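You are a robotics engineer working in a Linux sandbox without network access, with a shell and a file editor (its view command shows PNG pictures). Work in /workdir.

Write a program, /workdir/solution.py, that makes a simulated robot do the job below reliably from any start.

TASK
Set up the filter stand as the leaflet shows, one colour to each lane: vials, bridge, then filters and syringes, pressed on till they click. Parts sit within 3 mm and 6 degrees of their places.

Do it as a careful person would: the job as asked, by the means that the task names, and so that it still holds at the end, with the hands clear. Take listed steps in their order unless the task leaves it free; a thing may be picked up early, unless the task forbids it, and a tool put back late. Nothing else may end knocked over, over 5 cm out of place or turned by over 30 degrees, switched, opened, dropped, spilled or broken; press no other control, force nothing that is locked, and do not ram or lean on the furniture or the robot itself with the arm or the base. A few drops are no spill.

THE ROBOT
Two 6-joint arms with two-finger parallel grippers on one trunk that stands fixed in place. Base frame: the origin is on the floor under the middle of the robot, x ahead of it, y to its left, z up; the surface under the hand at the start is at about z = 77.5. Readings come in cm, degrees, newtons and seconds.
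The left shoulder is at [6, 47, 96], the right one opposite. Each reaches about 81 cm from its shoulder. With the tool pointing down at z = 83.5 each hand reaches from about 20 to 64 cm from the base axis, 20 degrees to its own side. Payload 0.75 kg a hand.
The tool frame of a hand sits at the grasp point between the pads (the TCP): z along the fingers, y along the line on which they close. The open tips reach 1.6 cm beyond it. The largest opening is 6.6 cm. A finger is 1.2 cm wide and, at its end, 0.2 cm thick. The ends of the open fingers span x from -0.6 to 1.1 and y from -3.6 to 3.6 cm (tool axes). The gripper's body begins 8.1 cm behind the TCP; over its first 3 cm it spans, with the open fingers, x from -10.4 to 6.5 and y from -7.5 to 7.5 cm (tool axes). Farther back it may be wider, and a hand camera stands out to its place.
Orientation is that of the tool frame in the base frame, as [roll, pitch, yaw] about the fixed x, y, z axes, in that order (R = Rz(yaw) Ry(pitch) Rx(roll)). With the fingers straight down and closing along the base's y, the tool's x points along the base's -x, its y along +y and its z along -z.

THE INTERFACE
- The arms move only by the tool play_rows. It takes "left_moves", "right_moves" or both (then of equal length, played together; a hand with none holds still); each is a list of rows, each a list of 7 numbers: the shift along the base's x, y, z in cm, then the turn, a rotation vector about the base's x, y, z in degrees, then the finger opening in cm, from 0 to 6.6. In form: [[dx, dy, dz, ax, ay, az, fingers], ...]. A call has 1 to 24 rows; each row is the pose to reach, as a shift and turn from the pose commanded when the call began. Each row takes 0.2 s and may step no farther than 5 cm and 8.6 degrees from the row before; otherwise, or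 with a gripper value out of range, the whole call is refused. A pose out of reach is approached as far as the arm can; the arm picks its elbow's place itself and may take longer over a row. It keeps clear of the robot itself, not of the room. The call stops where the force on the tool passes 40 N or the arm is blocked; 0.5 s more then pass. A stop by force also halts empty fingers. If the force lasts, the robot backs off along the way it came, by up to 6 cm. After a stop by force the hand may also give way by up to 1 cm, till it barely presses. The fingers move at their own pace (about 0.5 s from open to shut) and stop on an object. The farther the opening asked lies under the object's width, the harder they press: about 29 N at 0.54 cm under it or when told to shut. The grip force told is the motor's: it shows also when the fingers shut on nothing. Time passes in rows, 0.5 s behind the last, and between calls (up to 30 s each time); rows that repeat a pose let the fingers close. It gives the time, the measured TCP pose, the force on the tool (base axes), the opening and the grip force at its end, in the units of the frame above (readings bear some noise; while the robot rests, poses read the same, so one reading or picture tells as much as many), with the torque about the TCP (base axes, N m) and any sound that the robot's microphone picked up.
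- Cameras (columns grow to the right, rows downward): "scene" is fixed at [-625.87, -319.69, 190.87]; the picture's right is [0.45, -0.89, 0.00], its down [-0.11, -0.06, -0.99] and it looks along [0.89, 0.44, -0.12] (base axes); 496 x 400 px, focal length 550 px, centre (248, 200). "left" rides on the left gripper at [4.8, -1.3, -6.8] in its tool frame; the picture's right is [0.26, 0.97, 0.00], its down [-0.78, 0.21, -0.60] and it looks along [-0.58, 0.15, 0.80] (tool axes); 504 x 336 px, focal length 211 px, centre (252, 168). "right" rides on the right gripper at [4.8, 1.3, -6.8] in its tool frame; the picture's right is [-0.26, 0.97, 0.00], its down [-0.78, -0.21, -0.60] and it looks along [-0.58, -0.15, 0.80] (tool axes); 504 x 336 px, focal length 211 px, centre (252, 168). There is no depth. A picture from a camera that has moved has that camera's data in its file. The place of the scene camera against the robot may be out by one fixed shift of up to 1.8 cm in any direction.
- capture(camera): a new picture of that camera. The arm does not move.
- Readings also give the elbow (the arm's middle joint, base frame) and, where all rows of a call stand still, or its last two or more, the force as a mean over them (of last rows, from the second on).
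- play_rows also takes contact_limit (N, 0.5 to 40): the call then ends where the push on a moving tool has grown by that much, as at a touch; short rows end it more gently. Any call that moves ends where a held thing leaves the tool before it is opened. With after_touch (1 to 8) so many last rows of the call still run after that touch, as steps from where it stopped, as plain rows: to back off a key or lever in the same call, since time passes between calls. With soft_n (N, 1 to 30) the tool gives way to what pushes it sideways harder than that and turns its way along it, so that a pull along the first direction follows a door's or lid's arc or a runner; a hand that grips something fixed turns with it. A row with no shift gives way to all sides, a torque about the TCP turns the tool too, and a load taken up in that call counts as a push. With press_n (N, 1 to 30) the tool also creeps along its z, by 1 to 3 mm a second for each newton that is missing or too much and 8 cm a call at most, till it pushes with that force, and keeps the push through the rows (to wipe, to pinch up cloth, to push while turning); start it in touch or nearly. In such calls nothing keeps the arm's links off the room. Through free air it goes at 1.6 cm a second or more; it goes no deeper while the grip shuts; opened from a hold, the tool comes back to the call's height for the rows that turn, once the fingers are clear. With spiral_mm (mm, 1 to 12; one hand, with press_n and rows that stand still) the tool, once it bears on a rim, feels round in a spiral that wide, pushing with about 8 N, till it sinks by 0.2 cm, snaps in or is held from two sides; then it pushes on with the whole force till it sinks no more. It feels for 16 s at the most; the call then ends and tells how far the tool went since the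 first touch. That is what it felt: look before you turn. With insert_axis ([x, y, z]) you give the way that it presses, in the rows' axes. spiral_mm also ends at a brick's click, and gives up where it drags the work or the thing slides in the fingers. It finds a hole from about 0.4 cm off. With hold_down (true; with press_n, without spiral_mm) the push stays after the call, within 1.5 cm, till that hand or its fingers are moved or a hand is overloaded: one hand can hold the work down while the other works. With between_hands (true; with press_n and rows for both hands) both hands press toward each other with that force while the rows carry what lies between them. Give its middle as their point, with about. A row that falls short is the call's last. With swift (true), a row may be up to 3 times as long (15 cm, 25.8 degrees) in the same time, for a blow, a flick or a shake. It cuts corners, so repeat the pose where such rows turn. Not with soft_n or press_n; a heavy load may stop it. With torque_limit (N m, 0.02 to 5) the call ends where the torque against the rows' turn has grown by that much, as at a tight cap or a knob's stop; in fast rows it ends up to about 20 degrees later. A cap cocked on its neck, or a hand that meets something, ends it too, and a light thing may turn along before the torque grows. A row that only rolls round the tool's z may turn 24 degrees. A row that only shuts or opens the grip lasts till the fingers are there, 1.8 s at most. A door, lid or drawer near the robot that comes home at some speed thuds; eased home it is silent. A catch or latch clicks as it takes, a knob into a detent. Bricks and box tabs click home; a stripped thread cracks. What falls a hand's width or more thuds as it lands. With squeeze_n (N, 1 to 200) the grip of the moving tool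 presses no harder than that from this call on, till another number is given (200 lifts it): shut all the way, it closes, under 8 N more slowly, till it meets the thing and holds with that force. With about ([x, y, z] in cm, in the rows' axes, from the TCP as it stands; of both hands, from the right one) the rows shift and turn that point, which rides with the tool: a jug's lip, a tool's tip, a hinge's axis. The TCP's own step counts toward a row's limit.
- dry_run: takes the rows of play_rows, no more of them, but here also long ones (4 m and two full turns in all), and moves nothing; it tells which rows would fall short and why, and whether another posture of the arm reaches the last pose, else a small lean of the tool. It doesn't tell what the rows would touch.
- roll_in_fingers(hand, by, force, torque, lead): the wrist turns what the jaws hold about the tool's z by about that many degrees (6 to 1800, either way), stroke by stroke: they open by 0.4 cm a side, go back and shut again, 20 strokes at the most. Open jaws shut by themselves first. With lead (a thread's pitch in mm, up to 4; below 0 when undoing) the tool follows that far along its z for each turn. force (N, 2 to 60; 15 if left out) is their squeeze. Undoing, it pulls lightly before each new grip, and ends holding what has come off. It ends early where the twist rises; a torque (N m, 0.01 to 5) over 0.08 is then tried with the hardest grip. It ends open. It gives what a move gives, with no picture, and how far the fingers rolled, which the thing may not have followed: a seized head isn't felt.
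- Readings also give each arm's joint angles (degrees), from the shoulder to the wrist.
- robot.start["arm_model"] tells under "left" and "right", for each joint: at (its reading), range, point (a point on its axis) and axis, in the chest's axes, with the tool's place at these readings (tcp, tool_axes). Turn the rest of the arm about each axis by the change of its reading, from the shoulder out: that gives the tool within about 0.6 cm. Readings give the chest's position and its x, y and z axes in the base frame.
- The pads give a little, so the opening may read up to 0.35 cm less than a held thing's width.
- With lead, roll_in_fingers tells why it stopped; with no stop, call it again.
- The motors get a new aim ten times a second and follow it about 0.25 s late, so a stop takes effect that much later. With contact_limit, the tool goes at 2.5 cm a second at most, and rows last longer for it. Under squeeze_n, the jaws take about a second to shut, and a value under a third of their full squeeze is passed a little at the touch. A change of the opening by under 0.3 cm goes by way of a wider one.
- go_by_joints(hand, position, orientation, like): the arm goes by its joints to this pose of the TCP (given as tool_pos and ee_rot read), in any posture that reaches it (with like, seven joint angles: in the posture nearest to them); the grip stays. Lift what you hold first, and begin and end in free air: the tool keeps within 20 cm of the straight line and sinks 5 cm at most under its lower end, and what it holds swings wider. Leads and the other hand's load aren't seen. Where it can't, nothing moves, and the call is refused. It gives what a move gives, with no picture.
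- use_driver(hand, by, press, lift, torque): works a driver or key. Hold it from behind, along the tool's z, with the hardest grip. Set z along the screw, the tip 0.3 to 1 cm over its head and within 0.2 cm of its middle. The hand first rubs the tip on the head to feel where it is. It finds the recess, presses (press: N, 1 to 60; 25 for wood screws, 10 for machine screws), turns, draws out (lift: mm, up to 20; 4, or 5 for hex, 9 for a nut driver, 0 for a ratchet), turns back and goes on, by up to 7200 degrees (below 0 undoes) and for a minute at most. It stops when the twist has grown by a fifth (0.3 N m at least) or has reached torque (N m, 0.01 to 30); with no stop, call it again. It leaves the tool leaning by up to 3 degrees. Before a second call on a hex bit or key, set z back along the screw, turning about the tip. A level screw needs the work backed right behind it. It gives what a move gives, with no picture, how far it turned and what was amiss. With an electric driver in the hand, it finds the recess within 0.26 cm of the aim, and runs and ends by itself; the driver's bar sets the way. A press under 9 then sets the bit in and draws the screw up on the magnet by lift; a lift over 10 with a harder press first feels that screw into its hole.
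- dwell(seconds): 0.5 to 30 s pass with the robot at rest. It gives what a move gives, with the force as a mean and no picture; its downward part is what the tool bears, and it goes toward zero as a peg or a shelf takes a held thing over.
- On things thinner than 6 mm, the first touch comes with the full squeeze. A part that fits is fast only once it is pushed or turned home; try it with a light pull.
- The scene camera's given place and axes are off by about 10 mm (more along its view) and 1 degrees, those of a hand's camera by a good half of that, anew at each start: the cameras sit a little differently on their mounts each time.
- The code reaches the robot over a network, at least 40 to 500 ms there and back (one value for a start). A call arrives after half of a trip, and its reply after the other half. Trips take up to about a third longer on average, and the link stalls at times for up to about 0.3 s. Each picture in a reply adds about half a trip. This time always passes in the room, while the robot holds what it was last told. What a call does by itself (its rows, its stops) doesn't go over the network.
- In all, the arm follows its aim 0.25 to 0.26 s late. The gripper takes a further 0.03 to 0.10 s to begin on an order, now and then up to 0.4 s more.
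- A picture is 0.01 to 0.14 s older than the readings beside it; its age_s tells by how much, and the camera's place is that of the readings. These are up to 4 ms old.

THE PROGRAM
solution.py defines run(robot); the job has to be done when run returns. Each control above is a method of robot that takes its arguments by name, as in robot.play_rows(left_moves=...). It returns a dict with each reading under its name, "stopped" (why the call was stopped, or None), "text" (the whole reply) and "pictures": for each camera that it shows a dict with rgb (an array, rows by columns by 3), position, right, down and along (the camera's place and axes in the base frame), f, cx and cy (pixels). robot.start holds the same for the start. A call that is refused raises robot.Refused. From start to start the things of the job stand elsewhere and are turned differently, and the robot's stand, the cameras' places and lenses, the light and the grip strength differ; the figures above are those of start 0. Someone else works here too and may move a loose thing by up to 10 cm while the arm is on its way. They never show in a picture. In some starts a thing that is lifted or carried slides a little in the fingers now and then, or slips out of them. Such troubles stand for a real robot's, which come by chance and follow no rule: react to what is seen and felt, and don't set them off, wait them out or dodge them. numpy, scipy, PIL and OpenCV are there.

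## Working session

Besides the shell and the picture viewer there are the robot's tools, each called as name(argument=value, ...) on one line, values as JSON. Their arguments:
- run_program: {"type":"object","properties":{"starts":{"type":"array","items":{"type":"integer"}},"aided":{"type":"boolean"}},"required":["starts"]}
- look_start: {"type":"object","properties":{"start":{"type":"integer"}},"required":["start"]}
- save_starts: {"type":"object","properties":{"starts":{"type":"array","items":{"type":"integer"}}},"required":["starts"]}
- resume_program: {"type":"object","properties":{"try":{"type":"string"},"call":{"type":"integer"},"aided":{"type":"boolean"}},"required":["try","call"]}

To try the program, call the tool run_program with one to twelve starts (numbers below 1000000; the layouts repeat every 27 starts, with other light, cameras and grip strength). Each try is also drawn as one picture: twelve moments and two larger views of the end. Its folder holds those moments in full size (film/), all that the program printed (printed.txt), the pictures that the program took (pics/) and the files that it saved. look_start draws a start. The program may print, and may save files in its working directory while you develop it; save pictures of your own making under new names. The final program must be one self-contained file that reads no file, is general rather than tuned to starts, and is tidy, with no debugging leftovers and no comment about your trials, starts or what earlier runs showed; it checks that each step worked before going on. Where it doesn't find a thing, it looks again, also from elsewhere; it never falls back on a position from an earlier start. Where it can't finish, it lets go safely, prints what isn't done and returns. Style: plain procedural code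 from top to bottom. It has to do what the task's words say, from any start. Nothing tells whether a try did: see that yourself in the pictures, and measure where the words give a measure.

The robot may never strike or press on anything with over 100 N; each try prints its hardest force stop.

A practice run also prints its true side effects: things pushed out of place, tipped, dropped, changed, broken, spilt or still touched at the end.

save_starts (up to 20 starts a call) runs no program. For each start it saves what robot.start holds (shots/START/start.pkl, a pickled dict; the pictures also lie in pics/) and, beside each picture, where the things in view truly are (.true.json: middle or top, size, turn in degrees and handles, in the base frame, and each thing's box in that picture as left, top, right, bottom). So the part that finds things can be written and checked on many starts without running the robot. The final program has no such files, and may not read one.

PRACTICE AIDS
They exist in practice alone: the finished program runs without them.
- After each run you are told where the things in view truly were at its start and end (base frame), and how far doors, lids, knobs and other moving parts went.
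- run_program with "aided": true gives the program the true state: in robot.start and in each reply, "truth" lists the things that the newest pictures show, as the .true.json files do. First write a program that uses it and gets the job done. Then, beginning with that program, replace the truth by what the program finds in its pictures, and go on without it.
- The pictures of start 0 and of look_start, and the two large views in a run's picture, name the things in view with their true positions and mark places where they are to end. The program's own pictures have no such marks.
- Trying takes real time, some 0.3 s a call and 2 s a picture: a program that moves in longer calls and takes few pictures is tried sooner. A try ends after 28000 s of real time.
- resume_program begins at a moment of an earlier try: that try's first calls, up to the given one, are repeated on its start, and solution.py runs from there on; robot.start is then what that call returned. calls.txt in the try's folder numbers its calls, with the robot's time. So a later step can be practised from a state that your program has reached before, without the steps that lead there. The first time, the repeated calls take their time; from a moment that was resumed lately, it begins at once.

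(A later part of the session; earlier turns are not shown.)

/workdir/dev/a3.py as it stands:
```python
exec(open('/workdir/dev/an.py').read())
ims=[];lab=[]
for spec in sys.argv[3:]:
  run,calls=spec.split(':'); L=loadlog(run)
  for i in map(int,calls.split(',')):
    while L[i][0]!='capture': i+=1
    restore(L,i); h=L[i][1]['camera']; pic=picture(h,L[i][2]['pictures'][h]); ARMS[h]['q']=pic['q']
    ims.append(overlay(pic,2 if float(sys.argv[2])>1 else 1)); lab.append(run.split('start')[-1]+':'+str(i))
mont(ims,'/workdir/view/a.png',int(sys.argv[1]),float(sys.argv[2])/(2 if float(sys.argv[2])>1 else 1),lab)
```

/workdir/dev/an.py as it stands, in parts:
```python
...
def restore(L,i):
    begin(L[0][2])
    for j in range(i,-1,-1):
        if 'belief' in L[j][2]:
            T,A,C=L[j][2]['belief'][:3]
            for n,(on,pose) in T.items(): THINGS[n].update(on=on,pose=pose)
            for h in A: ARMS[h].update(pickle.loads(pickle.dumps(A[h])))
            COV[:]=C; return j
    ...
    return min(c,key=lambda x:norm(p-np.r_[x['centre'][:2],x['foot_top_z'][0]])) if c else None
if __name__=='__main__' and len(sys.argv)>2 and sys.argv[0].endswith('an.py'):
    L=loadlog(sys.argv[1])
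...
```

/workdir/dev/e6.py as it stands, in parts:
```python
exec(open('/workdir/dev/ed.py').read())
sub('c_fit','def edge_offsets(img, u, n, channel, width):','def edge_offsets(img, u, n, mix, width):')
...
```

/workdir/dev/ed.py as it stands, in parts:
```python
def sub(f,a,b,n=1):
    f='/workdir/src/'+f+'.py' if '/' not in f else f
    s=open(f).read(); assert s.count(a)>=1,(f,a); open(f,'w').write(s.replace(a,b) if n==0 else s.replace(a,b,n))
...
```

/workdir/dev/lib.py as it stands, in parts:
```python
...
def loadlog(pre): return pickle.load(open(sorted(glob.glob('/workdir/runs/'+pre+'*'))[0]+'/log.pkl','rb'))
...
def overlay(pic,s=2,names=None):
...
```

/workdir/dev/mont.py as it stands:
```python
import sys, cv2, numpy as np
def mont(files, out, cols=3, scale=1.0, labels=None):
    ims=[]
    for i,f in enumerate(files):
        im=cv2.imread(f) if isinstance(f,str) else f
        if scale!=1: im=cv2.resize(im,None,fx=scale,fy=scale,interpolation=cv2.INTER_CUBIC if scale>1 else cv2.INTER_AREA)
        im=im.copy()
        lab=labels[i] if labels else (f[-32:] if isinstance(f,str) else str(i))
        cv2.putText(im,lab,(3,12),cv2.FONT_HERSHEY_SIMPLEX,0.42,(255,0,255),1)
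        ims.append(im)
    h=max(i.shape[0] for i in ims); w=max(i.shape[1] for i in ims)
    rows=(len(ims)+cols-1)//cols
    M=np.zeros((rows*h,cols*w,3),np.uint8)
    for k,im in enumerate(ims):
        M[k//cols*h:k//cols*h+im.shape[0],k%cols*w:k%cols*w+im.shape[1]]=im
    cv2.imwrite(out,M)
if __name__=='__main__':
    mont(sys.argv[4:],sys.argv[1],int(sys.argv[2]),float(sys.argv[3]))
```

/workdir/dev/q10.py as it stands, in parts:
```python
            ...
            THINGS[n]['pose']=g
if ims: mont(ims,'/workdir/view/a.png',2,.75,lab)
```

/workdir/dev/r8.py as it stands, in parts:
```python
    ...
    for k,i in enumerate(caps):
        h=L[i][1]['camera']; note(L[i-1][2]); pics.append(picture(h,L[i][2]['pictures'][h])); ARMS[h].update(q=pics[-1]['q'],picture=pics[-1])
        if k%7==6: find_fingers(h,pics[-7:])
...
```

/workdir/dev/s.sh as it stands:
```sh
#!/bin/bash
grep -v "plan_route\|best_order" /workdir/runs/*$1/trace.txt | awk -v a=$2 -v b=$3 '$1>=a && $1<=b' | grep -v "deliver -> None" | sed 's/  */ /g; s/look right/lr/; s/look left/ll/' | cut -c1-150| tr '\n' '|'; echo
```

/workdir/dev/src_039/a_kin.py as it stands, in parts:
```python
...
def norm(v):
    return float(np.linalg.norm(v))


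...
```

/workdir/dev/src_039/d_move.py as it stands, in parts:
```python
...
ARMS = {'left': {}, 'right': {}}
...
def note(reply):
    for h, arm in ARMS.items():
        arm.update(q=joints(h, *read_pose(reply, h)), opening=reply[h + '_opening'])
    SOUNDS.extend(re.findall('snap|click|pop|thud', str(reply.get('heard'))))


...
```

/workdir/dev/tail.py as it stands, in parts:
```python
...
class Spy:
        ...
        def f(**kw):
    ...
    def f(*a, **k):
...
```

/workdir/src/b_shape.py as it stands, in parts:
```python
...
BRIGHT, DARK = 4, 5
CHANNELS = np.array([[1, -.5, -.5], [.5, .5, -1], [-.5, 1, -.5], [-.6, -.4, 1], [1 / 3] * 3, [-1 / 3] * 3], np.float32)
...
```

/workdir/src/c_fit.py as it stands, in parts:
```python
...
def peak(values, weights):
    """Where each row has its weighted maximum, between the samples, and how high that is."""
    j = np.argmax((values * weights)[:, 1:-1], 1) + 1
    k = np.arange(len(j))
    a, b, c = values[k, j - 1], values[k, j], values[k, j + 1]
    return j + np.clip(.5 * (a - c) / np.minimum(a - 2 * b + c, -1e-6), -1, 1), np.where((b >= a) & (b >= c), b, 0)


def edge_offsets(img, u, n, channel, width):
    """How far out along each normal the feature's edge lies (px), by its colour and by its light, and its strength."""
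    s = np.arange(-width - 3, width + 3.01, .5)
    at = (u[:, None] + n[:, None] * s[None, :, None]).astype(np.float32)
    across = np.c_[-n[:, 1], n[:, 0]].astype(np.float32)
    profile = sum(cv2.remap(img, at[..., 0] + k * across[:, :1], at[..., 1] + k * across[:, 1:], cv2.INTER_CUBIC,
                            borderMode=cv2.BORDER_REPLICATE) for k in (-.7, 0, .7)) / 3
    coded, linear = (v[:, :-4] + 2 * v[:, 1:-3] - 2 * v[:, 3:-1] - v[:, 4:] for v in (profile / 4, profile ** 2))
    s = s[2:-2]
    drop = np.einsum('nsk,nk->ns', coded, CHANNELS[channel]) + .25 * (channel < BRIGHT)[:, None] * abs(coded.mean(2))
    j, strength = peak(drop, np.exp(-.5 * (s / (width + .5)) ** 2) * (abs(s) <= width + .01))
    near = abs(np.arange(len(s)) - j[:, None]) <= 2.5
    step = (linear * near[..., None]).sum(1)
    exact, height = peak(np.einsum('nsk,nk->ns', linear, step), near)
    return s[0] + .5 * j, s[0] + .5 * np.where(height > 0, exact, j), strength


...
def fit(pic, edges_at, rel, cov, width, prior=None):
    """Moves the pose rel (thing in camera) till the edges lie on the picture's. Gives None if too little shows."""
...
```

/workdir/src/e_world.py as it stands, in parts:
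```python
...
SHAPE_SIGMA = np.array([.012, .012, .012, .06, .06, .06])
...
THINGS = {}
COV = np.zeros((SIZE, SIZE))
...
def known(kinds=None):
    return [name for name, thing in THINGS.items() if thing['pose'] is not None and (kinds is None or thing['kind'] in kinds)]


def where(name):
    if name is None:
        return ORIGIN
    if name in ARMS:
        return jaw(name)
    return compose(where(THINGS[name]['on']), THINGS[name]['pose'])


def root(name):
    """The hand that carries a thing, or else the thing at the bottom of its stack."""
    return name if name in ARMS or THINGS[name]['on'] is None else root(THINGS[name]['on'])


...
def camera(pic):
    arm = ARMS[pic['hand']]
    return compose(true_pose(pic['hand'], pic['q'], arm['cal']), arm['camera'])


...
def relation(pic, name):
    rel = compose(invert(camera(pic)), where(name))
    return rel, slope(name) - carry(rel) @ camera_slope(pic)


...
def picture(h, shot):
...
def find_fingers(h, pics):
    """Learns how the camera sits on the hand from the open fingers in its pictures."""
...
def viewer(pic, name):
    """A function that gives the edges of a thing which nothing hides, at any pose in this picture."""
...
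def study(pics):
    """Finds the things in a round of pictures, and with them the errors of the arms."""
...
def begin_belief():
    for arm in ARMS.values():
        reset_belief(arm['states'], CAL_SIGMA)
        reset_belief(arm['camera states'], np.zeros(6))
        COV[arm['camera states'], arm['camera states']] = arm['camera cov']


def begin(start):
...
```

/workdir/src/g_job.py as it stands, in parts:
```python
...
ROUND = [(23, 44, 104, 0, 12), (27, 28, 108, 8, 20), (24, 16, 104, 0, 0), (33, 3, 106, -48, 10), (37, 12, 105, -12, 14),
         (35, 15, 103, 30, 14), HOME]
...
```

```bash
cd /workdir && dev/s.sh 042_start242 325 445
```

```text
328 take -> True|328 fit_part left blue syringe|329 ll stand -> b rf yf gf bf bs|331 ll blue syringe -> rf yf gf bs|333 ll blue syringe -> rf yf gf gs bs|334 snap_in left blue syringe 0.67|334 lower left blue syringe 1.27|343 !! play_rows None snap |343 lower -> True|343 snap_in -> True|345 fit_part -> True|345 ll blue syringe -> b rf yf gf bf gs bs|346 deliver red syringe|347 plan right red syringe at [ 49.82 -15.22 78.32] tilt 59 az 4|347 take right red syringe|349 lr red syringe -> b rv rf rs ys sb!|350 take -> False|350 deliver red syringe|350 plan right red syringe at [ 54.54 -16.28 78.32] tilt 50 az -12|350 take right red syringe|351 lr red syringe -> rs ys sb!|353 lr red syringe -> rs ys sb!|358 take -> True|358 fit_part right red syringe|359 lr syringe block -> b rv rf rs ys sb!|361 lr syringe block -> s b rv rf rs ys sb!|363 lr syringe block -> s b rv yv rf yf rs ys sb!|364 fit_part -> False|364 put_away right red syringe|364 fit_part right red syringe|365 lr syringe block -> s b rv rf yf rs sb!|367 lr syringe block -> s b rv yv rf yf gf rs ys sb!|369 lr syringe block -> s b rv yv rf yf rs ys sb!|370 fit_part ->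 False|370 fit_part right red syringe|371 lr syringe block -> rs ys sb!|373 lr syringe block -> rs ys sb!|375 lr syringe block -> rs ys sb!|376 fit_part -> False|376 lay_down right red syringe|376 travel FAILED right [42. 8. 86.34]|376 travel FAILED right [34. 12. 86.34]|376 travel FAILED right [38. 12. 86.34]|376 travel FAILED right [38. 8. 86.34]|376 travel FAILED right [34. 8. 86.34]|376 travel FAILED right [34. 16. 86.34]|376 travel FAILED right [38. 16. 86.34]|376 travel FAILED right [58. 28. 86.34]|376 travel FAILED right [30. 8. 86.34]|376 travel FAILED right [30. 12. 86.34]|380 lay_down -> None|380 put_away -> None|380 search red syringe|382 ll red syringe -> |384 ll red syringe -> s b bf|386 ll red syringe -> s b yv gv bv rf yf gf bf gs bs fb|388 ll red syringe -> s b rv yv gv bv rf yf gf bf ys gs bs fb sb!|390 ll red syringe -> s b rv yv gv bv rf yf gf bf ys gs fb sb!|392 ll red syringe -> s gv bv sb!|394 ll red syringe -> b bv yf gf bf gs bs|396 lr red syringe -> fb!|398 lr red syringe -> ys fb! sb!|400 lr red syringe -> ys fb! sb|402 lr red syringe -> s b rv yv gv bv! rf yf gf bf! ys gs bs! fb! sb|404 lr red syringe -> s b yv gv bv! gf bf! ys bs! fb! sb|406 lr red syringe -> ys fb! sb|408 lr red syringe -> fb!|409 search -> True|409 deliver yellow syringe|409 plan right yellow syringe at [ 55.14 -11.07 78.32] tilt 50 az -28|409 take right yellow syringe|411 lr yellow syringe -> ys sb|413 lr yellow syringe -> ys sb|418 take -> True|418 fit_part right yellow syringe|419 lr syringe block -> s b rv yv gv rf yf gf ys sb|421 lr yellow syringe -> s b rv yv rf yf ys sb|422 set_down right yellow syringe 3.0|422 lower right yellow syringe 0.35 -> True|430 set_down -> True|432 fit_part -> True|432 lr yellow syringe -> s b rv yv gv! yf gf ys sb|433 deliver yellow syringe|435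 plan left yellow syringe at [55.78 -0.79 78.3 ] tilt 68 az -6|435 take left yellow syringe|437 ll yellow syringe -> s b rv rf yf ys!|439 ll yellow syringe -> s b rv yv rf yf gf ys!|441 ll yellow syringe -> s b rv! rf! yf ys! sb!|442 search yellow syringe|444 lr yellow syringe -> fb!|
```

View /workdir/runs/042_start242/film.png

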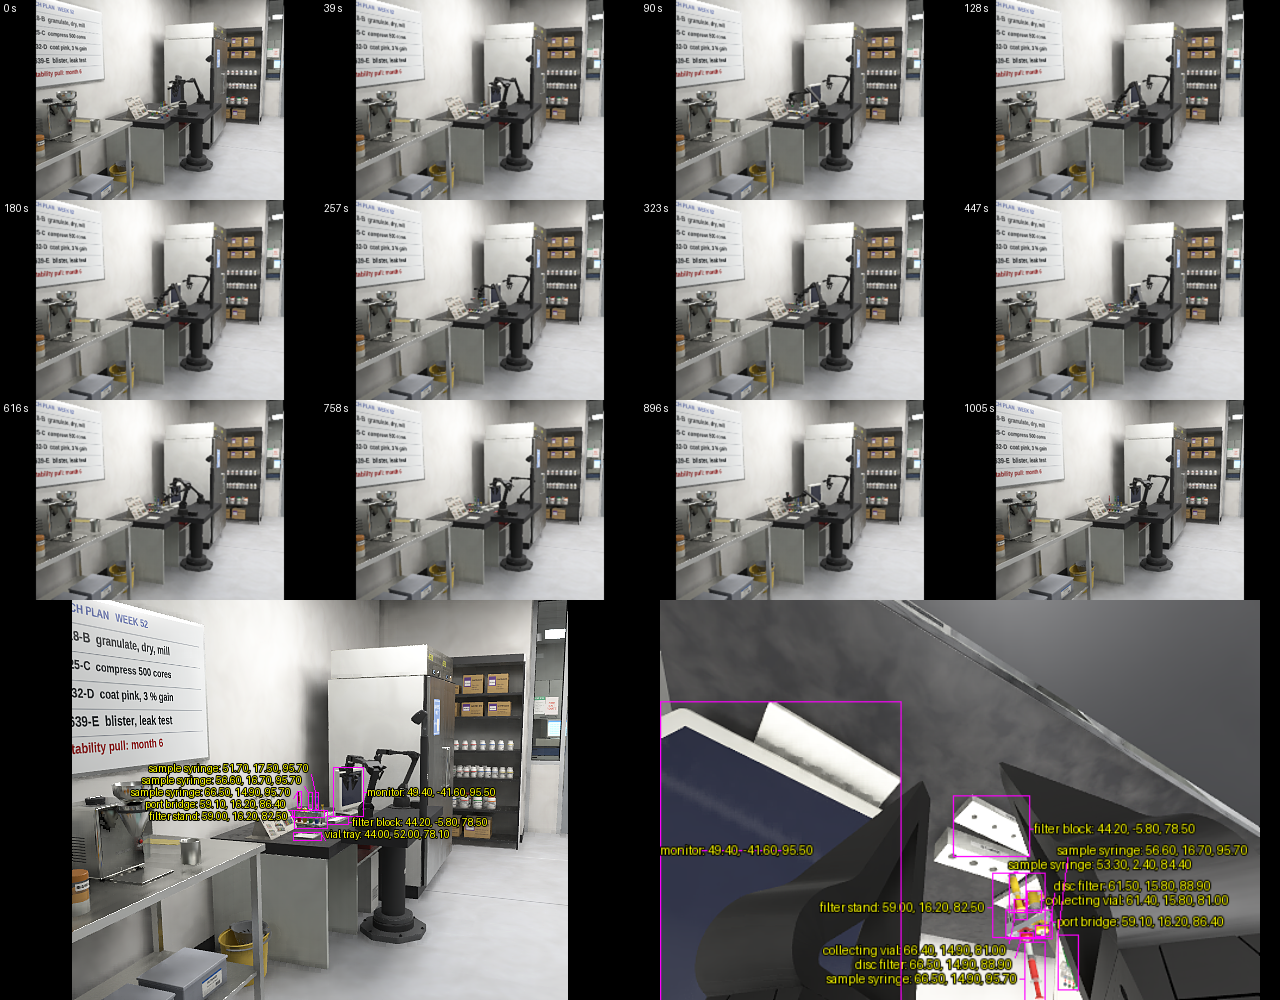

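```bash
cd /workdir && cat dev/lib.py | head -60; cat > dev/b1.py <<'E'
exec(open('/workdir/dev/an.py').read())
L=loadlog(sys.argv[1]); names=sys.argv[2].split(',')
last=None
for i,(n,kw,r) in enumerate(L):
    if 'belief' in r:
        restore(L,i)
        s=' '.join('%s %s'%(''.join(w[0] for w in nm.split()), np.round(where(nm)[0][:2],1) if THINGS[nm]['pose'] is not None and root(nm) not in ARMS else '-') for nm in names)
        s+=' R '+str(np.round(ARMS['right']['cal'][:6],1))+str(np.round(ARMS['right']['cal'][12:15],1))+' L '+str(np.round(ARMS['left']['cal'][:6],1))
        if last is None or sum(a!=b for a,b in zip(s,last))>8: print(i,kw.get('camera','')[:1],s); last=s
E
python3 dev/b1.py 042_start242 "stand,red syringe,yellow syringe,green syringe,blue syringe,syringe block,filter block" | cut -c1-250 | head -60
```

```text
import sys,glob,pickle,time,os
import numpy as np
sys.path.insert(0,'/workdir/dev')
from mont import mont
for f in sorted(glob.glob('/workdir/src/*.py')): exec(compile(open(f).read(),f,'exec'))
np.set_printoptions(precision=2, suppress=True, linewidth=220)
TN={'filter stand':'stand','port bridge':'bridge','collecting vial':'vial','disc filter':'filter','sample syringe':'syringe','filter block':'filter block','syringe block':'syringe block'}
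def loadlog(pre): return pickle.load(open(sorted(glob.glob('/workdir/runs/'+pre+'*'))[0]+'/log.pkl','rb'))
def alltruth(L):
    T={}
    for n,kw,r in L:
        for x in r.get('truth',[]): T[x['name'],round(x['centre'][0]/1.5),round(x['centre'][1]/1.5)]=x
    return list(T.values())
def overlay(pic,s=2,names=None):
    im=cv2.resize(cv2.cvtColor((255*(pic['img'].clip(0,255)/255.)**.8).astype(np.uint8),cv2.COLOR_RGB2BGR),None,fx=s,fy=s,interpolation=cv2.INTER_CUBIC)
    items=[(finger_outline(pic.get('op',ARMS[pic['hand']]['opening'])),invert(ARMS[pic['hand']]['camera']))]
    for name in names or known():
        rel=relation(pic,name)[0]; items.append((viewer(pic,name)(rel),rel))
    for E,rel in items:
        for p in project(E[0]@rel[1].T+rel[0],pic['lens']):
            if np.abs(p).max()<2000: cv2.circle(im,(int((p[0]+.5)*s),int((p[1]+.5)*s)),1 if s>1 else 0,(255,0,255),-1)
    return cv2.rotate(im,cv2.ROTATE_180)
32 r s [62.5 13.2] rs [ 55.1 -15.9] ys [ 55.5 -10.7] gs [51.4  0.7] bs [51.1 -4.5] sb [53.3 -7.6] fb [45.4 -7.3] R [-4.3 -0.1 -0.2  4.2  0.9 -0.9][ 0.4 -0.5 -0.1] L [ 4.   0.2  0.3 -3.3 -2.3  1. ]
45 l s [62.5 13.3] rs [ 55.1 -15.9] ys [ 55.5 -10.7] gs [51.4  0.8] bs [51.1 -4.5] sb [53.3 -7.6] fb [41.8 -7. ] R [-4.3 -0.1 -0.2  4.2  0.9 -0.9][ 0.3 -0.5 -0.1] L [ 4.  -0.   0.1 -3.3 -2.3  1. ]
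47 l s [58.1 14.1] rs [ 55.6 -16.2] ys [ 56. -11.] gs [51.9  0.4] bs [51.6 -4.8] sb [53.3 -7.6] fb [42.2 -7.6] R [-4.5 -0.  -0.2  4.2  0.9 -0.9][ 0.7 -0.6 -0.1] L [ 4.1 -0.   0.2 -3.3 -2.3  1. ]
64 l s [58.  14.1] rs [ 47.2 -15.5] ys [ 51.5 -10.8] gs [51.9  0.4] bs [51.6 -4.8] sb [50.3 -7.1] fb [42.2 -7.5] R [-4.5 -0.  -0.2  4.2  0.9 -0.9][ 0.7 -0.6 -0.1] L [ 4.1 -0.   0.2 -3.3 -2.4  1. ]
154 l s [58. 14.] rs [ 47.2 -15.5] ys [ 51.4 -10.8] gs [51.8  0.4] bs [51.5 -4.8] sb [50.8 -7.3] fb [42.  -7.5] R [-4.6 -0.  -0.2  4.2  0.9 -0.9][ 0.6 -0.6 -0.1] L [ 4.1 -0.   0.6 -3.3 -2.2  1. ]
162 l s [57.7 13.9] rs [ 47.2 -15.5] ys [ 50.9 -10.9] gs [51.4  0.4] bs [51.  -4.9] sb [50.3 -7.4] fb [41.7 -7.7] R [-4.7 -0.1 -0.2  4.2  0.9 -0.9][ 0.  -0.5 -0.1] L [ 4.4 -0.   0.6 -3.3 -2.2  1. ]
164 l s [57.3 13.9] rs [ 49.9 -15.4] ys [ 50.6 -10.5] gs [48.7  0.4] bs [50.6 -4.9] sb [49.8 -7.4] fb [41.3 -7.4] R [-4.7 -0.1 -0.2  4.2  0.9 -0.8][-0.3 -0.6 -0.1] L [ 4.4  0.   0.6 -3.3 -2.2  1. ]
168 l s [57.  13.9] rs [ 51.5 -15.4] ys [ 52.2 -10.5] gs [50.6  0.3] bs [52.2 -4.9] sb [52.1 -7.6] fb [41.  -7.4] R [-4.6 -0.1 -0.2  4.2  0.9 -0.8][-0.5 -0.6 -0.1] L [ 4.4  0.   0.6 -3.3 -2.2  1. ]
174 l s [57. 14.] rs [ 51.5 -15.4] ys [ 52.2 -10.5] gs [50.6  0.4] bs [52.2 -4.9] sb [52.4 -7.7] fb [41.  -7.3] R [-4.6 -0.1 -0.2  4.2  0.9 -0.8][-0.5 -0.6 -0.1] L [ 4.3 -0.   0.6 -3.3 -2.2  0.9]
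180 l s [57.1 14. ] rs [ 46.  -14.5] ys [ 48.4 -10.2] gs [50.8  0.3] bs [50.5 -4.9] sb [49.8 -7.7] fb [41.2 -7.3] R [-4.6 -0.1 -0.2  4.2  0.9 -0.8][-0.4 -0.6 -0.1] L [ 4.3 -0.   0.6 -3.3 -2.2  0.9]
196 l s [57.  13.9] rs [ 49.6 -15.4] ys [ 50.  -10.1] gs [48.6  0.3] bs [50.3 -4.9] sb [50.6 -7.5] fb [41.  -7.3] R [-4.7 -0.1 -0.2  4.2  0.9 -0.8][-0.5 -0.6 -0.1] L [ 4.3 -0.   0.5 -3.3 -2.1  0.9]
243 l s [56.9 13.9] rs [ 51.5 -15.2] ys [ 51.9 -10. ] gs [50.6  0.4] bs [52.2 -4.8] sb [52.1 -7.4] fb [40.9 -7.3] R [-4.6 -0.1 -0.2  4.2  0.9 -0.8][-0.6 -0.6 -0.1] L [ 4.3 -0.1  0.6 -3.3 -2.1  0.9]
245 l s [57.1 14. ] rs [ 49.7 -15.2] ys [ 50.1 -10. ] gs [50.8  0.4] bs [52.2 -4.8] sb [52.2 -7.6] fb [41.2 -7.3] R [-4.5 -0.1 -0.2  4.2  0.9 -0.8][-0.3 -0.7 -0.1] L [ 4.1 -0.1  0.6 -3.2 -2.1  0.9]
247 l s [57.2 14. ] rs [ 49.8 -15.2] ys [ 50.1 -10. ] gs [50.9  0.4] bs [51. -5.] sb [52.2 -7.5] fb [41.2 -7.3] R [-4.5 -0.1 -0.2  4.2  0.9 -0.8][-0.2 -0.6 -0.1] L [ 4.2 -0.1  0.6 -3.2 -2.1  0.9]
297 l s [57.2 14. ] rs [ 49.8 -15.2] ys [ 50.2 -10. ] gs [50.9  0.4] bs [50.6 -4.8] sb [52.3 -7.6] fb [41.2 -7.3] R [-4.5 -0.1 -0.2  4.2  0.9 -0.9][-0.2 -0.7 -0.1] L [ 4.1 -0.1  0.6 -3.2 -2.1  0.9]
305 l s [57.2 14. ] rs [ 49.8 -15.2] ys [ 50.2 -10. ] gs - bs [50.5 -4.8] sb [52.3 -7.6] fb [41.2 -7.3] R [-4.5 -0.1 -0.2  4.2  0.9 -0.9][-0.2 -0.7 -0.1] L [ 4.1 -0.1  0.6 -3.2 -2.1  0.9]
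320 l s [57.2 14. ] rs [ 49.8 -15.2] ys [ 50.2 -10. ] gs [54.7 14.6] bs [50.5 -4.8] sb [52.3 -7.6] fb [41.2 -7.3] R [-4.5 -0.1 -0.2  4.2  0.9 -0.9][-0.2 -0.7 -0.1] L [ 4.1 -0.1  0.6 -3.2 -2.1  0.9]
330 l s [57.2 14. ] rs [ 49.8 -15.2] ys [ 50.2 -10. ] gs [54.7 14.6] bs - sb [52.3 -7.6] fb [41.2 -7.3] R [-4.5 -0.1 -0.2  4.2  0.9 -0.9][-0.2 -0.7 -0.1] L [ 4.1 -0.1  0.6 -3.2 -2.1  0.9]
346 l s [57.2 14. ] rs [ 49.8 -15.2] ys [ 50.2 -10. ] gs [54.8 14.6] bs [49.9 15.7] sb [52.3 -7.6] fb [41.2 -7.3] R [-4.5 -0.1 -0.2  4.2  0.9 -0.9][-0.2 -0.7 -0.1] L [ 4.1 -0.1  0.6 -3.2 -2.1  0.9]
350 r s [57.2 14. ] rs [ 54.5 -16.3] ys [ 54.9 -11.1] gs [54.8 14.6] bs [49.9 15.7] sb [57.  -8.6] fb [41.3 -7.3] R [-4.6 -0.   0.   4.2  0.8 -0.9][-0.2 -0.6 -0.1] L [ 4.1 -0.1  0.6 -3.2 -2.1  0.9]
360 r s [57.2 14. ] rs - ys [ 55.  -11.1] gs [54.8 14.6] bs [49.9 15.7] sb [57.  -8.6] fb [41.2 -7.3] R [-4.6 -0.1 -0.1  4.1  0.9 -0.9][-0.2 -0.6 -0.1] L [ 4.1 -0.1  0.6 -3.2 -2.1  0.9]
368 r s [57.2 14. ] rs - ys [ 55.  -11.1] gs [54.8 14.6] bs [50.  15.7] sb [57.  -8.6] fb [41.2 -7.3] R [-4.5 -0.1 -0.2  4.2  0.8 -0.9][-0.1 -0.7 -0.1] L [ 4.1 -0.1  0.6 -3.2 -2.1  0.9]
403 r s [57.3 14. ] rs - ys [ 55.2 -11.1] gs [54.9 14.6] bs [50.1 15.7] sb [55.4 -8.5] fb [41.3 -7.3] R [-4.5 -0.2 -0.2  4.2  0.8 -0.9][-0.  -0.7 -0.1] L [ 4.1 -0.1  0.6 -3.2 -2.1  0.9]
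412 r s [57.3 14. ] rs [27.6 -1. ] ys [ 55.1 -11.1] gs [54.9 14.6] bs [50.1 15.7] sb [55.4 -8.5] fb [41.3 -7.3] R [-4.5 -0.2 -0.2  4.2  0.8 -0.9][ 0.  -0.7 -0.1] L [ 4.1 -0.1  0.6 -3.2 -2.1  0.9]
420 r s [57.3 14. ] rs [27.6 -1. ] ys - gs [54.9 14.6] bs [50.1 15.7] sb [55.3 -8.5] fb [41.3 -7.3] R [-4.5 -0.3 -0.1  4.2  0.8 -0.9][ 0.  -0.7 -0.1] L [ 4.1 -0.1  0.6 -3.2 -2.1  0.9]
433 r s [57.3 14. ] rs [27.6 -1. ] ys [55.8 -0.8] gs [54.9 14.6] bs [50.1 15.8] sb [55.3 -8.5] fb [41.3 -7.3] R [-4.5 -0.4 -0.1  4.2  0.8 -0.9][ 0.  -0.7 -0.2] L [ 4.1 -0.1  0.6 -3.2 -2.1  0.9]
488 l s [57.3 14. ] rs - ys [55.8 -0.8] gs [54.9 14.6] bs [50.1 15.8] sb [55.3 -8.5] fb [41.3 -7.3] R [-4.5 -0.4 -0.1  4.2  0.8 -0.9][-0.  -0.7 -0.1] L [ 4.1 -0.1  0.5 -3.2 -2.1  0.9]
508 l s [57.3 14. ] rs [64.7 12.4] ys [55.8 -0.8] gs [54.9 14.6] bs [50.1 15.8] sb [55.3 -8.5] fb [41.3 -7.3] R [-4.5 -0.4 -0.1  4.2  0.8 -0.9][-0.  -0.7 -0.1] L [ 4.1 -0.1  0.5 -3.2 -2.1  0.9]
```

```bash
cd /workdir && cat dev/r8.py; cat > dev/b2.py <<'E'
exec(open('/workdir/dev/an.py').read())
def replay(tag, verbose=True):
    L=loadlog(tag); begin(L[0][2]); COV[:]=0; pics=[]
    for n,kw,r in L[1:]:
        if n=='capture':
            h=kw['camera']; pics.append(picture(h,r['pictures'][h]))
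            if len(pics)%len(ROUND)==0: find_fingers(h,pics[-len(ROUND):])
            if len(pics)==2*len(ROUND): break
        else: note(r)
    begin_belief(); return L,pics
if __name__=='__main__' and sys.argv[0].endswith('b2.py'):
    L,pics=replay(sys.argv[1])
    _w=weigh
    def weigh(pic,name,f):
        r=_w(pic,name,f); print('   ',name,pic['hand'],[i for i,p in enumerate(pics) if p is pic],'count',f['count'],'share %.2f match %.2f tinted %d surprise %.1f'%(f['share'],f['match'],f['tinted'],r[2]), where(name)[0][:2], ARMS['left']['cal'][0].round(1), ARMS['right']['cal'][0].round(1)); return r
    study(pics)
    mont([overlay(p,1) for p in pics],'/workdir/view/a.png',4,.8,[str(i) for i in range(14)])
E
python3 dev/b2.py 042_start242 | head -50
```

```text
# replay of the survey, compared with the truth
exec(open('/workdir/dev/an.py').read())
for tag in sys.argv[1:]:
    L=loadlog(tag); caps=[i for i in range(len(L)) if L[i][0]=='capture'][:14]
    begin(L[0][2]); pics=[]; t0=time.process_time()
    for k,i in enumerate(caps):
        h=L[i][1]['camera']; note(L[i-1][2]); pics.append(picture(h,L[i][2]['pictures'][h])); ARMS[h].update(q=pics[-1]['q'],picture=pics[-1])
        if k%7==6: find_fingers(h,pics[-7:])
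    begin_belief(); study(pics)
    for kind in ('filter','syringe'): place_block(kind)
    place_monitor(pics); map_table(pics)
    for pic in pics:
        age(pic)
        for name in known(['filter block','syringe block']): track(pic,name)
    T=alltruth(L[:caps[-1]+1]); out=[]; worst=0
    for name in NAMES:
        c=[x for x in T if TN.get(x['name'],x['name'])==THINGS[name]['kind']]
        if name not in known():
            if c or name!='monitor': out.append(name+' MISSING')
        elif c:
            e=min(norm(where(name)[0][:2]-x['centre'][:2]) for x in c)
            if name=='monitor': out.append('mon %.1f'%e)
            else:
                worst=max(worst,e)
                if e>1.2: out.append('%s %.1f'%(name,e))
        else: out.append(name+' not in truth')
    print(tag[-3:],'worst %.1f'%worst,out,'bare',BARE.sum(),'cpu %.0f'%(time.process_time()-t0),flush=True)
    stand right [13] count 206 share 0.90 match 0.90 tinted 94 surprise 3.8 [61.77 14.66] 0.0 0.0
    stand left [5] count 120 share 0.68 match 0.61 tinted 84 surprise 4.9 [59.94 15.96] 0.0 -0.8
    stand left [4] count 142 share 0.64 match 0.64 tinted 84 surprise 4.6 [62.77 13.56] 2.8 -2.6
    stand left [3] count 143 share 0.62 match 0.58 tinted 88 surprise 0.9 [62.65 13.72] 3.3 -2.8
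    stand left [2] count 150 share 0.67 match 0.61 tinted 88 surprise 0.5 [62.63 13.36] 3.6 -3.0
    stand right [11] count 109 share 0.92 match 0.96 tinted 46 surprise 1.5 [62.58 13.36] 3.7 -3.0
    stand right [10] count 213 share 0.91 match 0.87 tinted 90 surprise 0.5 [62.51 13.52] 3.7 -4.3
    stand left [1] count 122 share 0.66 match 0.62 tinted 96 surprise 0.5 [62.48 13.57] 3.7 -4.3
    stand left [6] count 153 share 0.66 match 0.58 tinted 96 surprise 0.3 [62.46 13.58] 3.8 -4.3
    stand right [8] count 25 share 0.68 match 0.68 tinted 0 surprise 0.2 [62.45 13.57] 3.9 -4.3
    stand right [13] count 208 share 0.90 match 0.89 tinted 94 surprise 1.7 [62.43 13.54] 3.9 -4.3
    bridge left [5] count 138 share 0.79 match 0.81 tinted 96 surprise 0.2 [36.83 26.47] 4.0 -4.2
    bridge left [5] count 143 share 0.83 match 0.83 tinted 96 surprise 0.0 [36.88 26.48] 4.0 -4.2
    bridge left [4] count 41 share 0.62 match 0.59 tinted 34 surprise 0.4 [36.9  26.48] 4.0 -4.2
    bridge left [1] count 104 share 0.73 match 0.60 tinted 84 surprise 0.3 [36.89 26.47] 4.0 -4.2
    bridge left [2] count 85 share 0.86 match 0.76 tinted 55 surprise 0.2 [36.98 26.42] 4.0 -4.3
    bridge left [0] count 141 share 0.82 match 0.73 tinted 96 surprise 0.7 [36.99 26.42] 4.0 -4.3
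    bridge left [6] count 133 share 0.76 match 0.61 tinted 96 surprise 0.2 [37.02 26.35] 4.0 -4.3
    red vial left [2] count 53 share 0.76 match 0.76 tinted 70 surprise 0.1 [28.52 42.28] 4.0 -4.3
    red vial left [0] count 43 share 0.63 match 0.63 tinted 68 surprise 0.3 [28.54 42.28] 4.0 -4.3
    red vial left [6] count 43 share 0.63 match 0.63 tinted 68 surprise 0.1 [28.53 42.19] 4.0 -4.3
    red vial left [1] count 39 share 0.72 match 0.72 tinted 54 surprise 0.2 [28.53 42.2 ] 4.0 -4.3
    red vial left [2] count 54 share 0.77 match 0.77 tinted 70 surprise 0.0 [28.52 42.2 ] 4.0 -4.3
    red vial left [5] count 53 share 0.76 match 0.76 tinted 70 surprise 0.1 [28.53 42.2 ] 4.0 -4.3
    yellow vial left [2] count 64 share 0.89 match 0.89 tinted 72 surprise 0.5 [47.88 29.39] 4.0 -4.3
    yellow vial left [5] count 52 share 0.74 match 0.74 tinted 70 surprise 0.4 [47.9  29.39] 4.0 -4.3
    yellow vial left [4] count 60 share 0.86 match 0.86 tinted 70 surprise 0.5 [47.8  29.38] 4.0 -4.3
    yellow vial left [1] count 61 share 0.87 match 0.87 tinted 70 surprise 0.2 [47.78 29.35] 4.0 -4.3
    yellow vial left [2] count 58 share 0.81 match 0.81 tinted 72 surprise 0.2 [47.77 29.34] 4.0 -4.3
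    yellow vial left [6] count 41 share 0.87 match 0.87 tinted 47 surprise 0.1 [47.78 29.35] 4.0 -4.3
    green vial left [1] count 59 share 0.84 match 0.84 tinted 70 surprise 0.4 [50.8  38.74] 4.0 -4.3
    green vial left [0] count 57 share 0.81 match 0.81 tinted 70 surprise 0.6 [50.84 38.73] 4.0 -4.3
    green vial left [5] count 38 share 0.84 match 0.84 tinted 45 surprise 0.7 [50.8  38.67] 4.0 -4.3
    green vial left [4] count 51 share 0.73 match 0.73 tinted 70 surprise 0.2 [50.66 38.68] 4.0 -4.3
    green vial left [1] count 56 share 0.80 match 0.80 tinted 70 surprise 0.3 [50.7  38.69] 4.0 -4.3
    green vial left [6] count 41 share 0.79 match 0.79 tinted 52 surprise 0.2 [50.72 38.68] 4.0 -4.3
    blue vial left [1] count 57 share 0.81 match 0.81 tinted 70 surprise 0.1 [31.39 54.14] 4.0 -4.4
    blue vial left [0] count 51 share 0.73 match 0.73 tinted 70 surprise 0.1 [31.41 54.14] 4.0 -4.4
    blue vial left [6] count 30 share 0.81 match 0.81 tinted 37 surprise 0.0 [31.43 54.17] 4.0 -4.4
    blue vial left [1] count 57 share 0.81 match 0.81 tinted 70 surprise 0.0 [31.42 54.17] 4.0 -4.4
    blue vial left [2] count 57 share 0.79 match 0.79 tinted 72 surprise 0.1 [31.43 54.18] 4.0 -4.4
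    blue vial left [5] count 55 share 0.76 match 0.76 tinted 72 surprise 0.0 [31.44 54.19] 4.0 -4.4
    red filter right [11] count 82 share 0.95 match 0.95 tinted 86 surprise 0.1 [47.04 -5.46] 4.0 -4.4
    red filter right [12] count 63 share 0.88 match 0.88 tinted 72 surprise 0.2 [47.   -5.49] 4.0 -4.4
    red filter right [11] count 84 share 0.98 match 0.98 tinted 86 surprise 0.1 [47.02 -5.49] 4.0 -4.4
    red filter right [10] count 80 share 0.93 match 0.93 tinted 86 surprise 0.4 [47.02 -5.48] 4.0 -4.4
    red filter right [8] count 65 share 0.79 match 0.79 tinted 82 surprise 0.2 [47.04 -5.43] 4.0 -4.3
    red filter right [13] count 80 share 0.96 match 0.96 tinted 83 surprise 1.5 [47.05 -5.43] 4.0 -4.4
    red filter right [7] count 72 share 0.94 match 0.94 tinted 77 surprise 0.5 [47.04 -5.44] 4.0 -4.3
    yellow filter right [13] count 78 share 0.94 match 0.94 tinted 83 surprise 0.1 [ 45.68 -15.59] 3.9 -4.3Exception ignored on flushing sys.stdout:
BrokenPipeError: [Errno 32] Broken pipe
```

View /workdir/view/a.png

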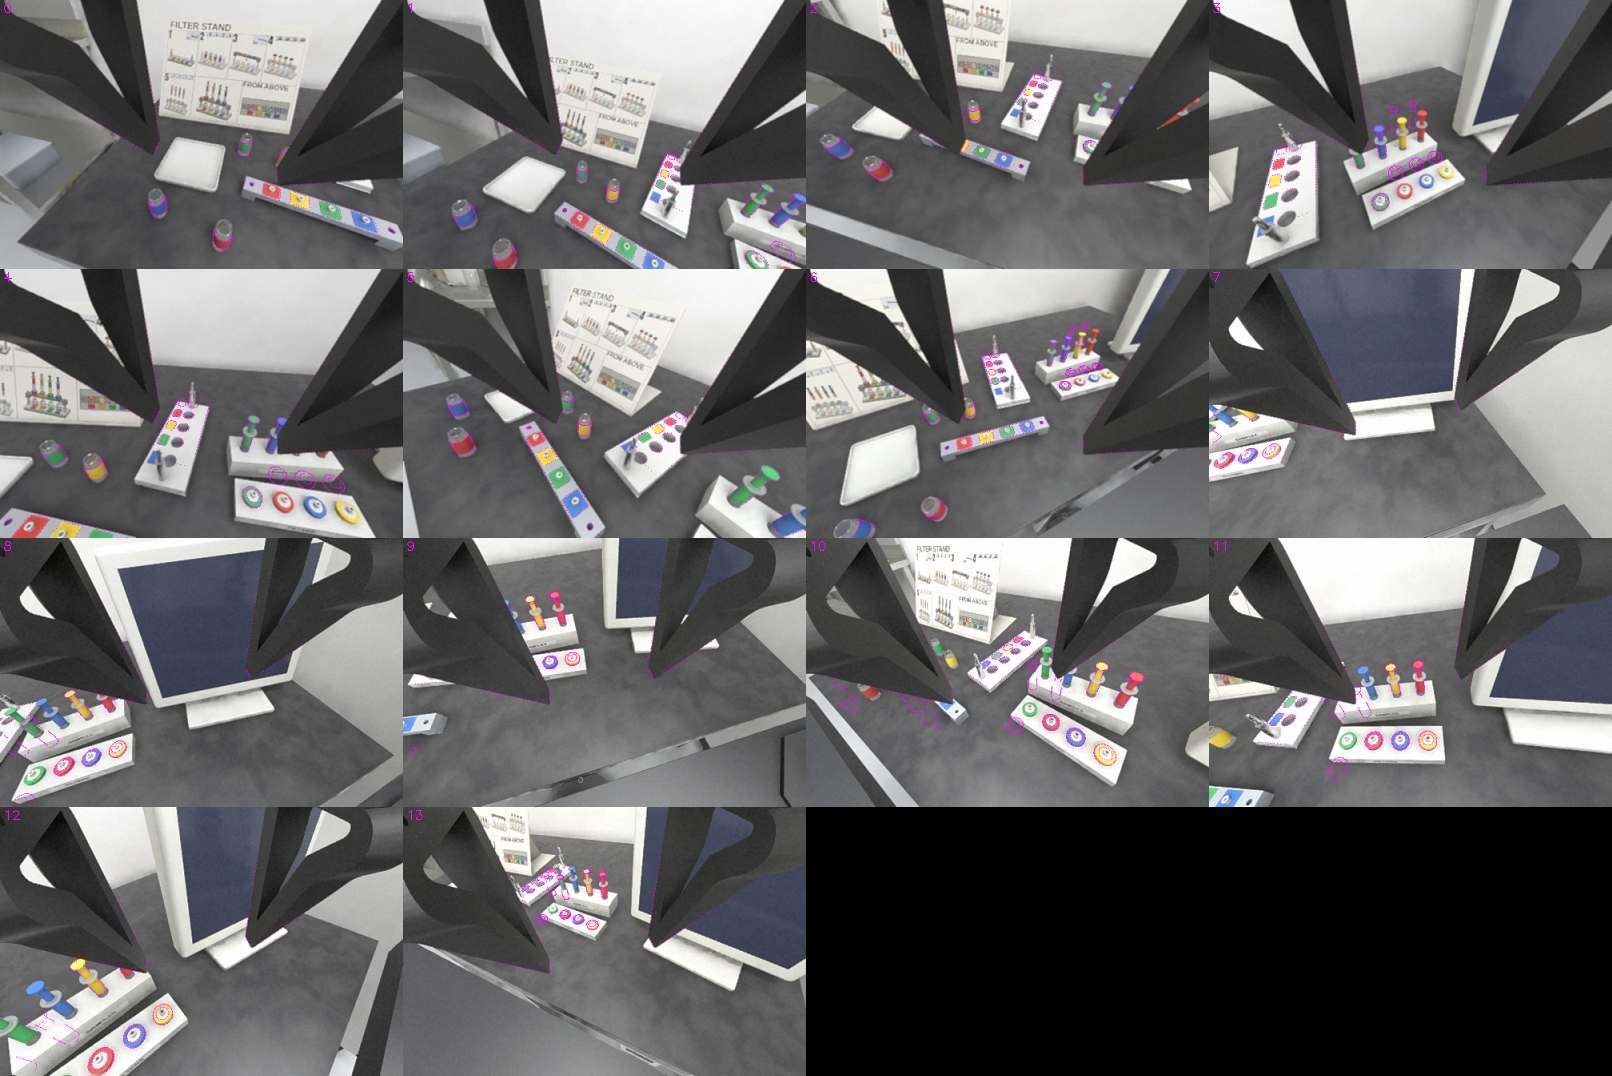

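```bash
cd /workdir && python3 dev/b2.py 042_start242 > /tmp/o.txt; tail -3 /tmp/o.txt
```

```text
    blue syringe left [3] count 67 share 0.74 match 0.74 tinted 90 surprise 0.4 [51.13 -4.57] 4.0 -4.3
    blue syringe left [1] count 59 share 0.78 match 0.78 tinted 76 surprise 0.7 [51.11 -4.55] 4.0 -4.3
    blue syringe left [6] count 72 share 0.80 match 0.80 tinted 90 surprise 0.1 [51.11 -4.51] 4.0 -4.3
```

```bash
cd /workdir && cp -r src dev/src_042 && cat dev/ed.py && cat > /tmp/e.py <<'E'
exec(open('/workdir/dev/ed.py').read())
sub('c_fit','''    j = np.argmax((values * weights)[:, 1:-1], 1) + 1
    k = np.arange(len(j))
    a, b, c = values[k, j - 1], values[k, j], values[k, j + 1]
    return j + np.clip(.5 * (a - c) / np.minimum(a - 2 * b + c, -1e-6), -1, 1), np.where((b >= a) & (b >= c), b, 0)
''','''    j = np.argmax((values * weights)[:, 1:-1], 1) + 1
    k = np.arange(len(j))
    a, b, c = values[k, j - 1], values[k, j], values[k, j + 1]
    height = np.where((b >= a) & (b >= c) & (weights[k, j] > 0), b, 0)
    return j + np.clip(.5 * (a - c) / np.minimum(a - 2 * b + c, -1e-6), -1, 1), height
''')
sub('c_fit','''    j, strength = peak(drop, np.exp(-.5 * (s / (width + .5)) ** 2) * (abs(s) <= width + .01))
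''','''    inside = np.argmax(profile[:, :-4] @ CHANNELS[:BRIGHT].T, 2)
    allowed = (abs(s) <= width + .01) & ((inside == channel[:, None]) | (channel >= BRIGHT)[:, None])
    j, strength = peak(drop, np.exp(-.5 * (s / (width + .5)) ** 2) * allowed)
''')
E
python3 /tmp/e.py && cat > dev/b3.py <<'E'
# match of true fits, old against new edge code
exec(open('/workdir/dev/an.py').read())
new=(peak,edge_offsets); g={}; src=open('/workdir/dev/src_042/c_fit.py').read(); g=dict(globals()); exec(src,g); oldfit=g['fit']
import collections; out=collections.defaultdict(list)
for tag in sys.argv[1:]:
    L=loadlog(tag)
    for i in [i for i in range(34,len(L)) if L[i][0]=='capture' and 'belief' in L[i][2]][::2]:
        restore(L,i); note(next(L[j][2] for j in range(i,0,-1) if L[j][0]!='capture')); h=L[i][1]['camera']; pic=picture(h,L[i][2]['pictures'][h]); ARMS[h]['q']=pic['q']
        for name in known():
            if name=='monitor' or 'block' in name or norm(where(name)[0]-camera(pic)[0])>50: continue
            rel,H=relation(pic,name); cov=H@COV@H.T+np.diag(SHAPE_SIGMA**2); e=viewer(pic,name)
            if len(e(rel)[0])<24: continue
            a,b=oldfit(pic,e,rel,cov,3),fit(pic,e,rel,cov,3)
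            if a and b and a['match']>.48 and a['tinted']>8:
                k=THINGS[name]['kind']+('*' if root(name) in ARMS else '')
                out[k].append((a['match'],b['match'],norm(a['rel'][0]-b['rel'][0])))
                if a['match']-b['match']>.3: print(tag,i,name,'%.2f %.2f'%(a['match'],b['match']))
for k,v in out.items():
    v=np.array(v); print(k,len(v),'old',np.percentile(v[:,0],[5,25,50]),'new',np.percentile(v[:,1],[5,25,50]),'lost %.3f'%(v[:,1]<.48).mean(),'shift',np.percentile(v[:,2],[50,95]))
E
python3 dev/b2.py 042_start242 > /tmp/o.txt; head -12 /tmp/o.txt; T=$(ls runs | grep "^041" ); python3 dev/b3.py $T | tail -40
```

```text
def sub(f,a,b,n=1):
    f='/workdir/src/'+f+'.py' if '/' not in f else f
    s=open(f).read(); assert s.count(a)>=1,(f,a); open(f,'w').write(s.replace(a,b) if n==0 else s.replace(a,b,n))
def cut(f,a,b,new):
    f='/workdir/src/'+f+'.py' if '/' not in f else f
    s=open(f).read(); i=s.index(a); j=s.index(b,i) if b else len(s); open(f,'w').write(s[:i]+new+s[j:])
    stand right [10] count 211 share 0.91 match 0.88 tinted 88 surprise 2.9 [61.2  15.56] 0.0 0.0
    stand left [5] count 170 share 0.83 match 0.76 tinted 87 surprise 2.6 [59.07 16.22] 0.0 -0.7
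    stand left [5] count 170 share 0.83 match 0.76 tinted 87 surprise 2.6 [59.07 16.22] 0.0 -0.7
    stand left [4] count 198 share 0.87 match 0.78 tinted 87 surprise 1.1 [59.57 15.79] 0.9 -1.4
    stand left [3] count 182 share 0.78 match 0.61 tinted 89 surprise 0.9 [59.47 15.88] 1.3 -1.4
    stand left [2] count 192 share 0.85 match 0.68 tinted 90 surprise 0.6 [59.34 16.05] 1.3 -1.3
    stand right [10] count 213 share 0.91 match 0.86 tinted 90 surprise 0.7 [59.29 16.09] 1.4 -1.3
    stand right [11] count 105 share 0.88 match 0.94 tinted 47 surprise 0.2 [59.18 16.04] 1.6 -1.2
    stand left [1] count 153 share 0.77 match 0.57 tinted 96 surprise 0.4 [59.22 16.03] 1.5 -1.4
    stand left [6] count 195 share 0.84 match 0.67 tinted 96 surprise 0.6 [59.21 16.06] 1.6 -1.4
    stand right [8] count 26 share 0.70 match 0.70 tinted 0 surprise 0.3 [59.24 16.03] 1.6 -1.4
    stand right [13] count 199 share 0.86 match 0.83 tinted 94 surprise 1.1 [59.33 16.15] 1.5 -1.5
041_start224 143 blue syringe 0.73 0.21
stand 171 old [0.63 0.81 0.93] new [0.63 0.81 0.93] lost 0.000 shift [0. 0.]
bridge 188 old [0.7  0.85 0.92] new [0.68 0.83 0.91] lost 0.000 shift [0. 0.]
vial 407 old [0.67 0.77 0.84] new [0.65 0.76 0.83] lost 0.002 shift [0. 0.]
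vial* 51 old [0.75 0.79 0.84] new [0.73 0.79 0.84] lost 0.000 shift [0. 0.]
filter 525 old [0.65 0.77 0.84] new [0.65 0.77 0.84] lost 0.000 shift [0. 0.]
syringe 371 old [0.66 0.79 0.84] new [0.63 0.78 0.84] lost 0.008 shift [0. 0.]
bridge* 17 old [0.84 0.89 0.92] new [0.84 0.89 0.92] lost 0.000 shift [0. 0.]
filter* 47 old [0.75 0.82 0.87] new [0.75 0.82 0.86] lost 0.000 shift [0. 0.]
syringe* 78 old [0.55 0.67 0.76] new [0.55 0.67 0.75] lost 0.000 shift [0. 0.]
```

```bash
cd /workdir && cat dev/q7.py; python3 dev/a3.py 3 1.2 042_start242:437,439,441,457,459,461
```

```text
exec(open('/workdir/dev/an.py').read())
L=loadlog(sys.argv[1]); name=sys.argv[2]
for i in map(int,sys.argv[3].split(',')):
    restore(L,i); h=L[i][1]['camera']; pic=picture(h,L[i][2]['pictures'][h]); ARMS[h]['q']=pic['q']
    rel,H=relation(pic,name); cov=H@COV@H.T+np.diag(SHAPE_SIGMA**2); ea=viewer(pic,name); edges=ea(rel)
    J=edge_slopes(edges,rel,pic['lens'])[2]; blur=np.sqrt(np.einsum('ni,ij,nj->n',J,cov,J).max()); w=np.clip(2.5*blur+1.5,3,pic['lens'][0]/norm(rel[0])+3)
    f=fit(pic,ea,rel,cov,w)
    print(i,'n',len(edges[0]),'w %.1f'%w,{k:round(float(f[k]),2) for k in ('count','share','tinted','match')},'surprise %.1f'%weigh(pic,name,f)[2],pose_gap(rel,f['rel']),'sd',np.sqrt(np.diag(cov)))
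```

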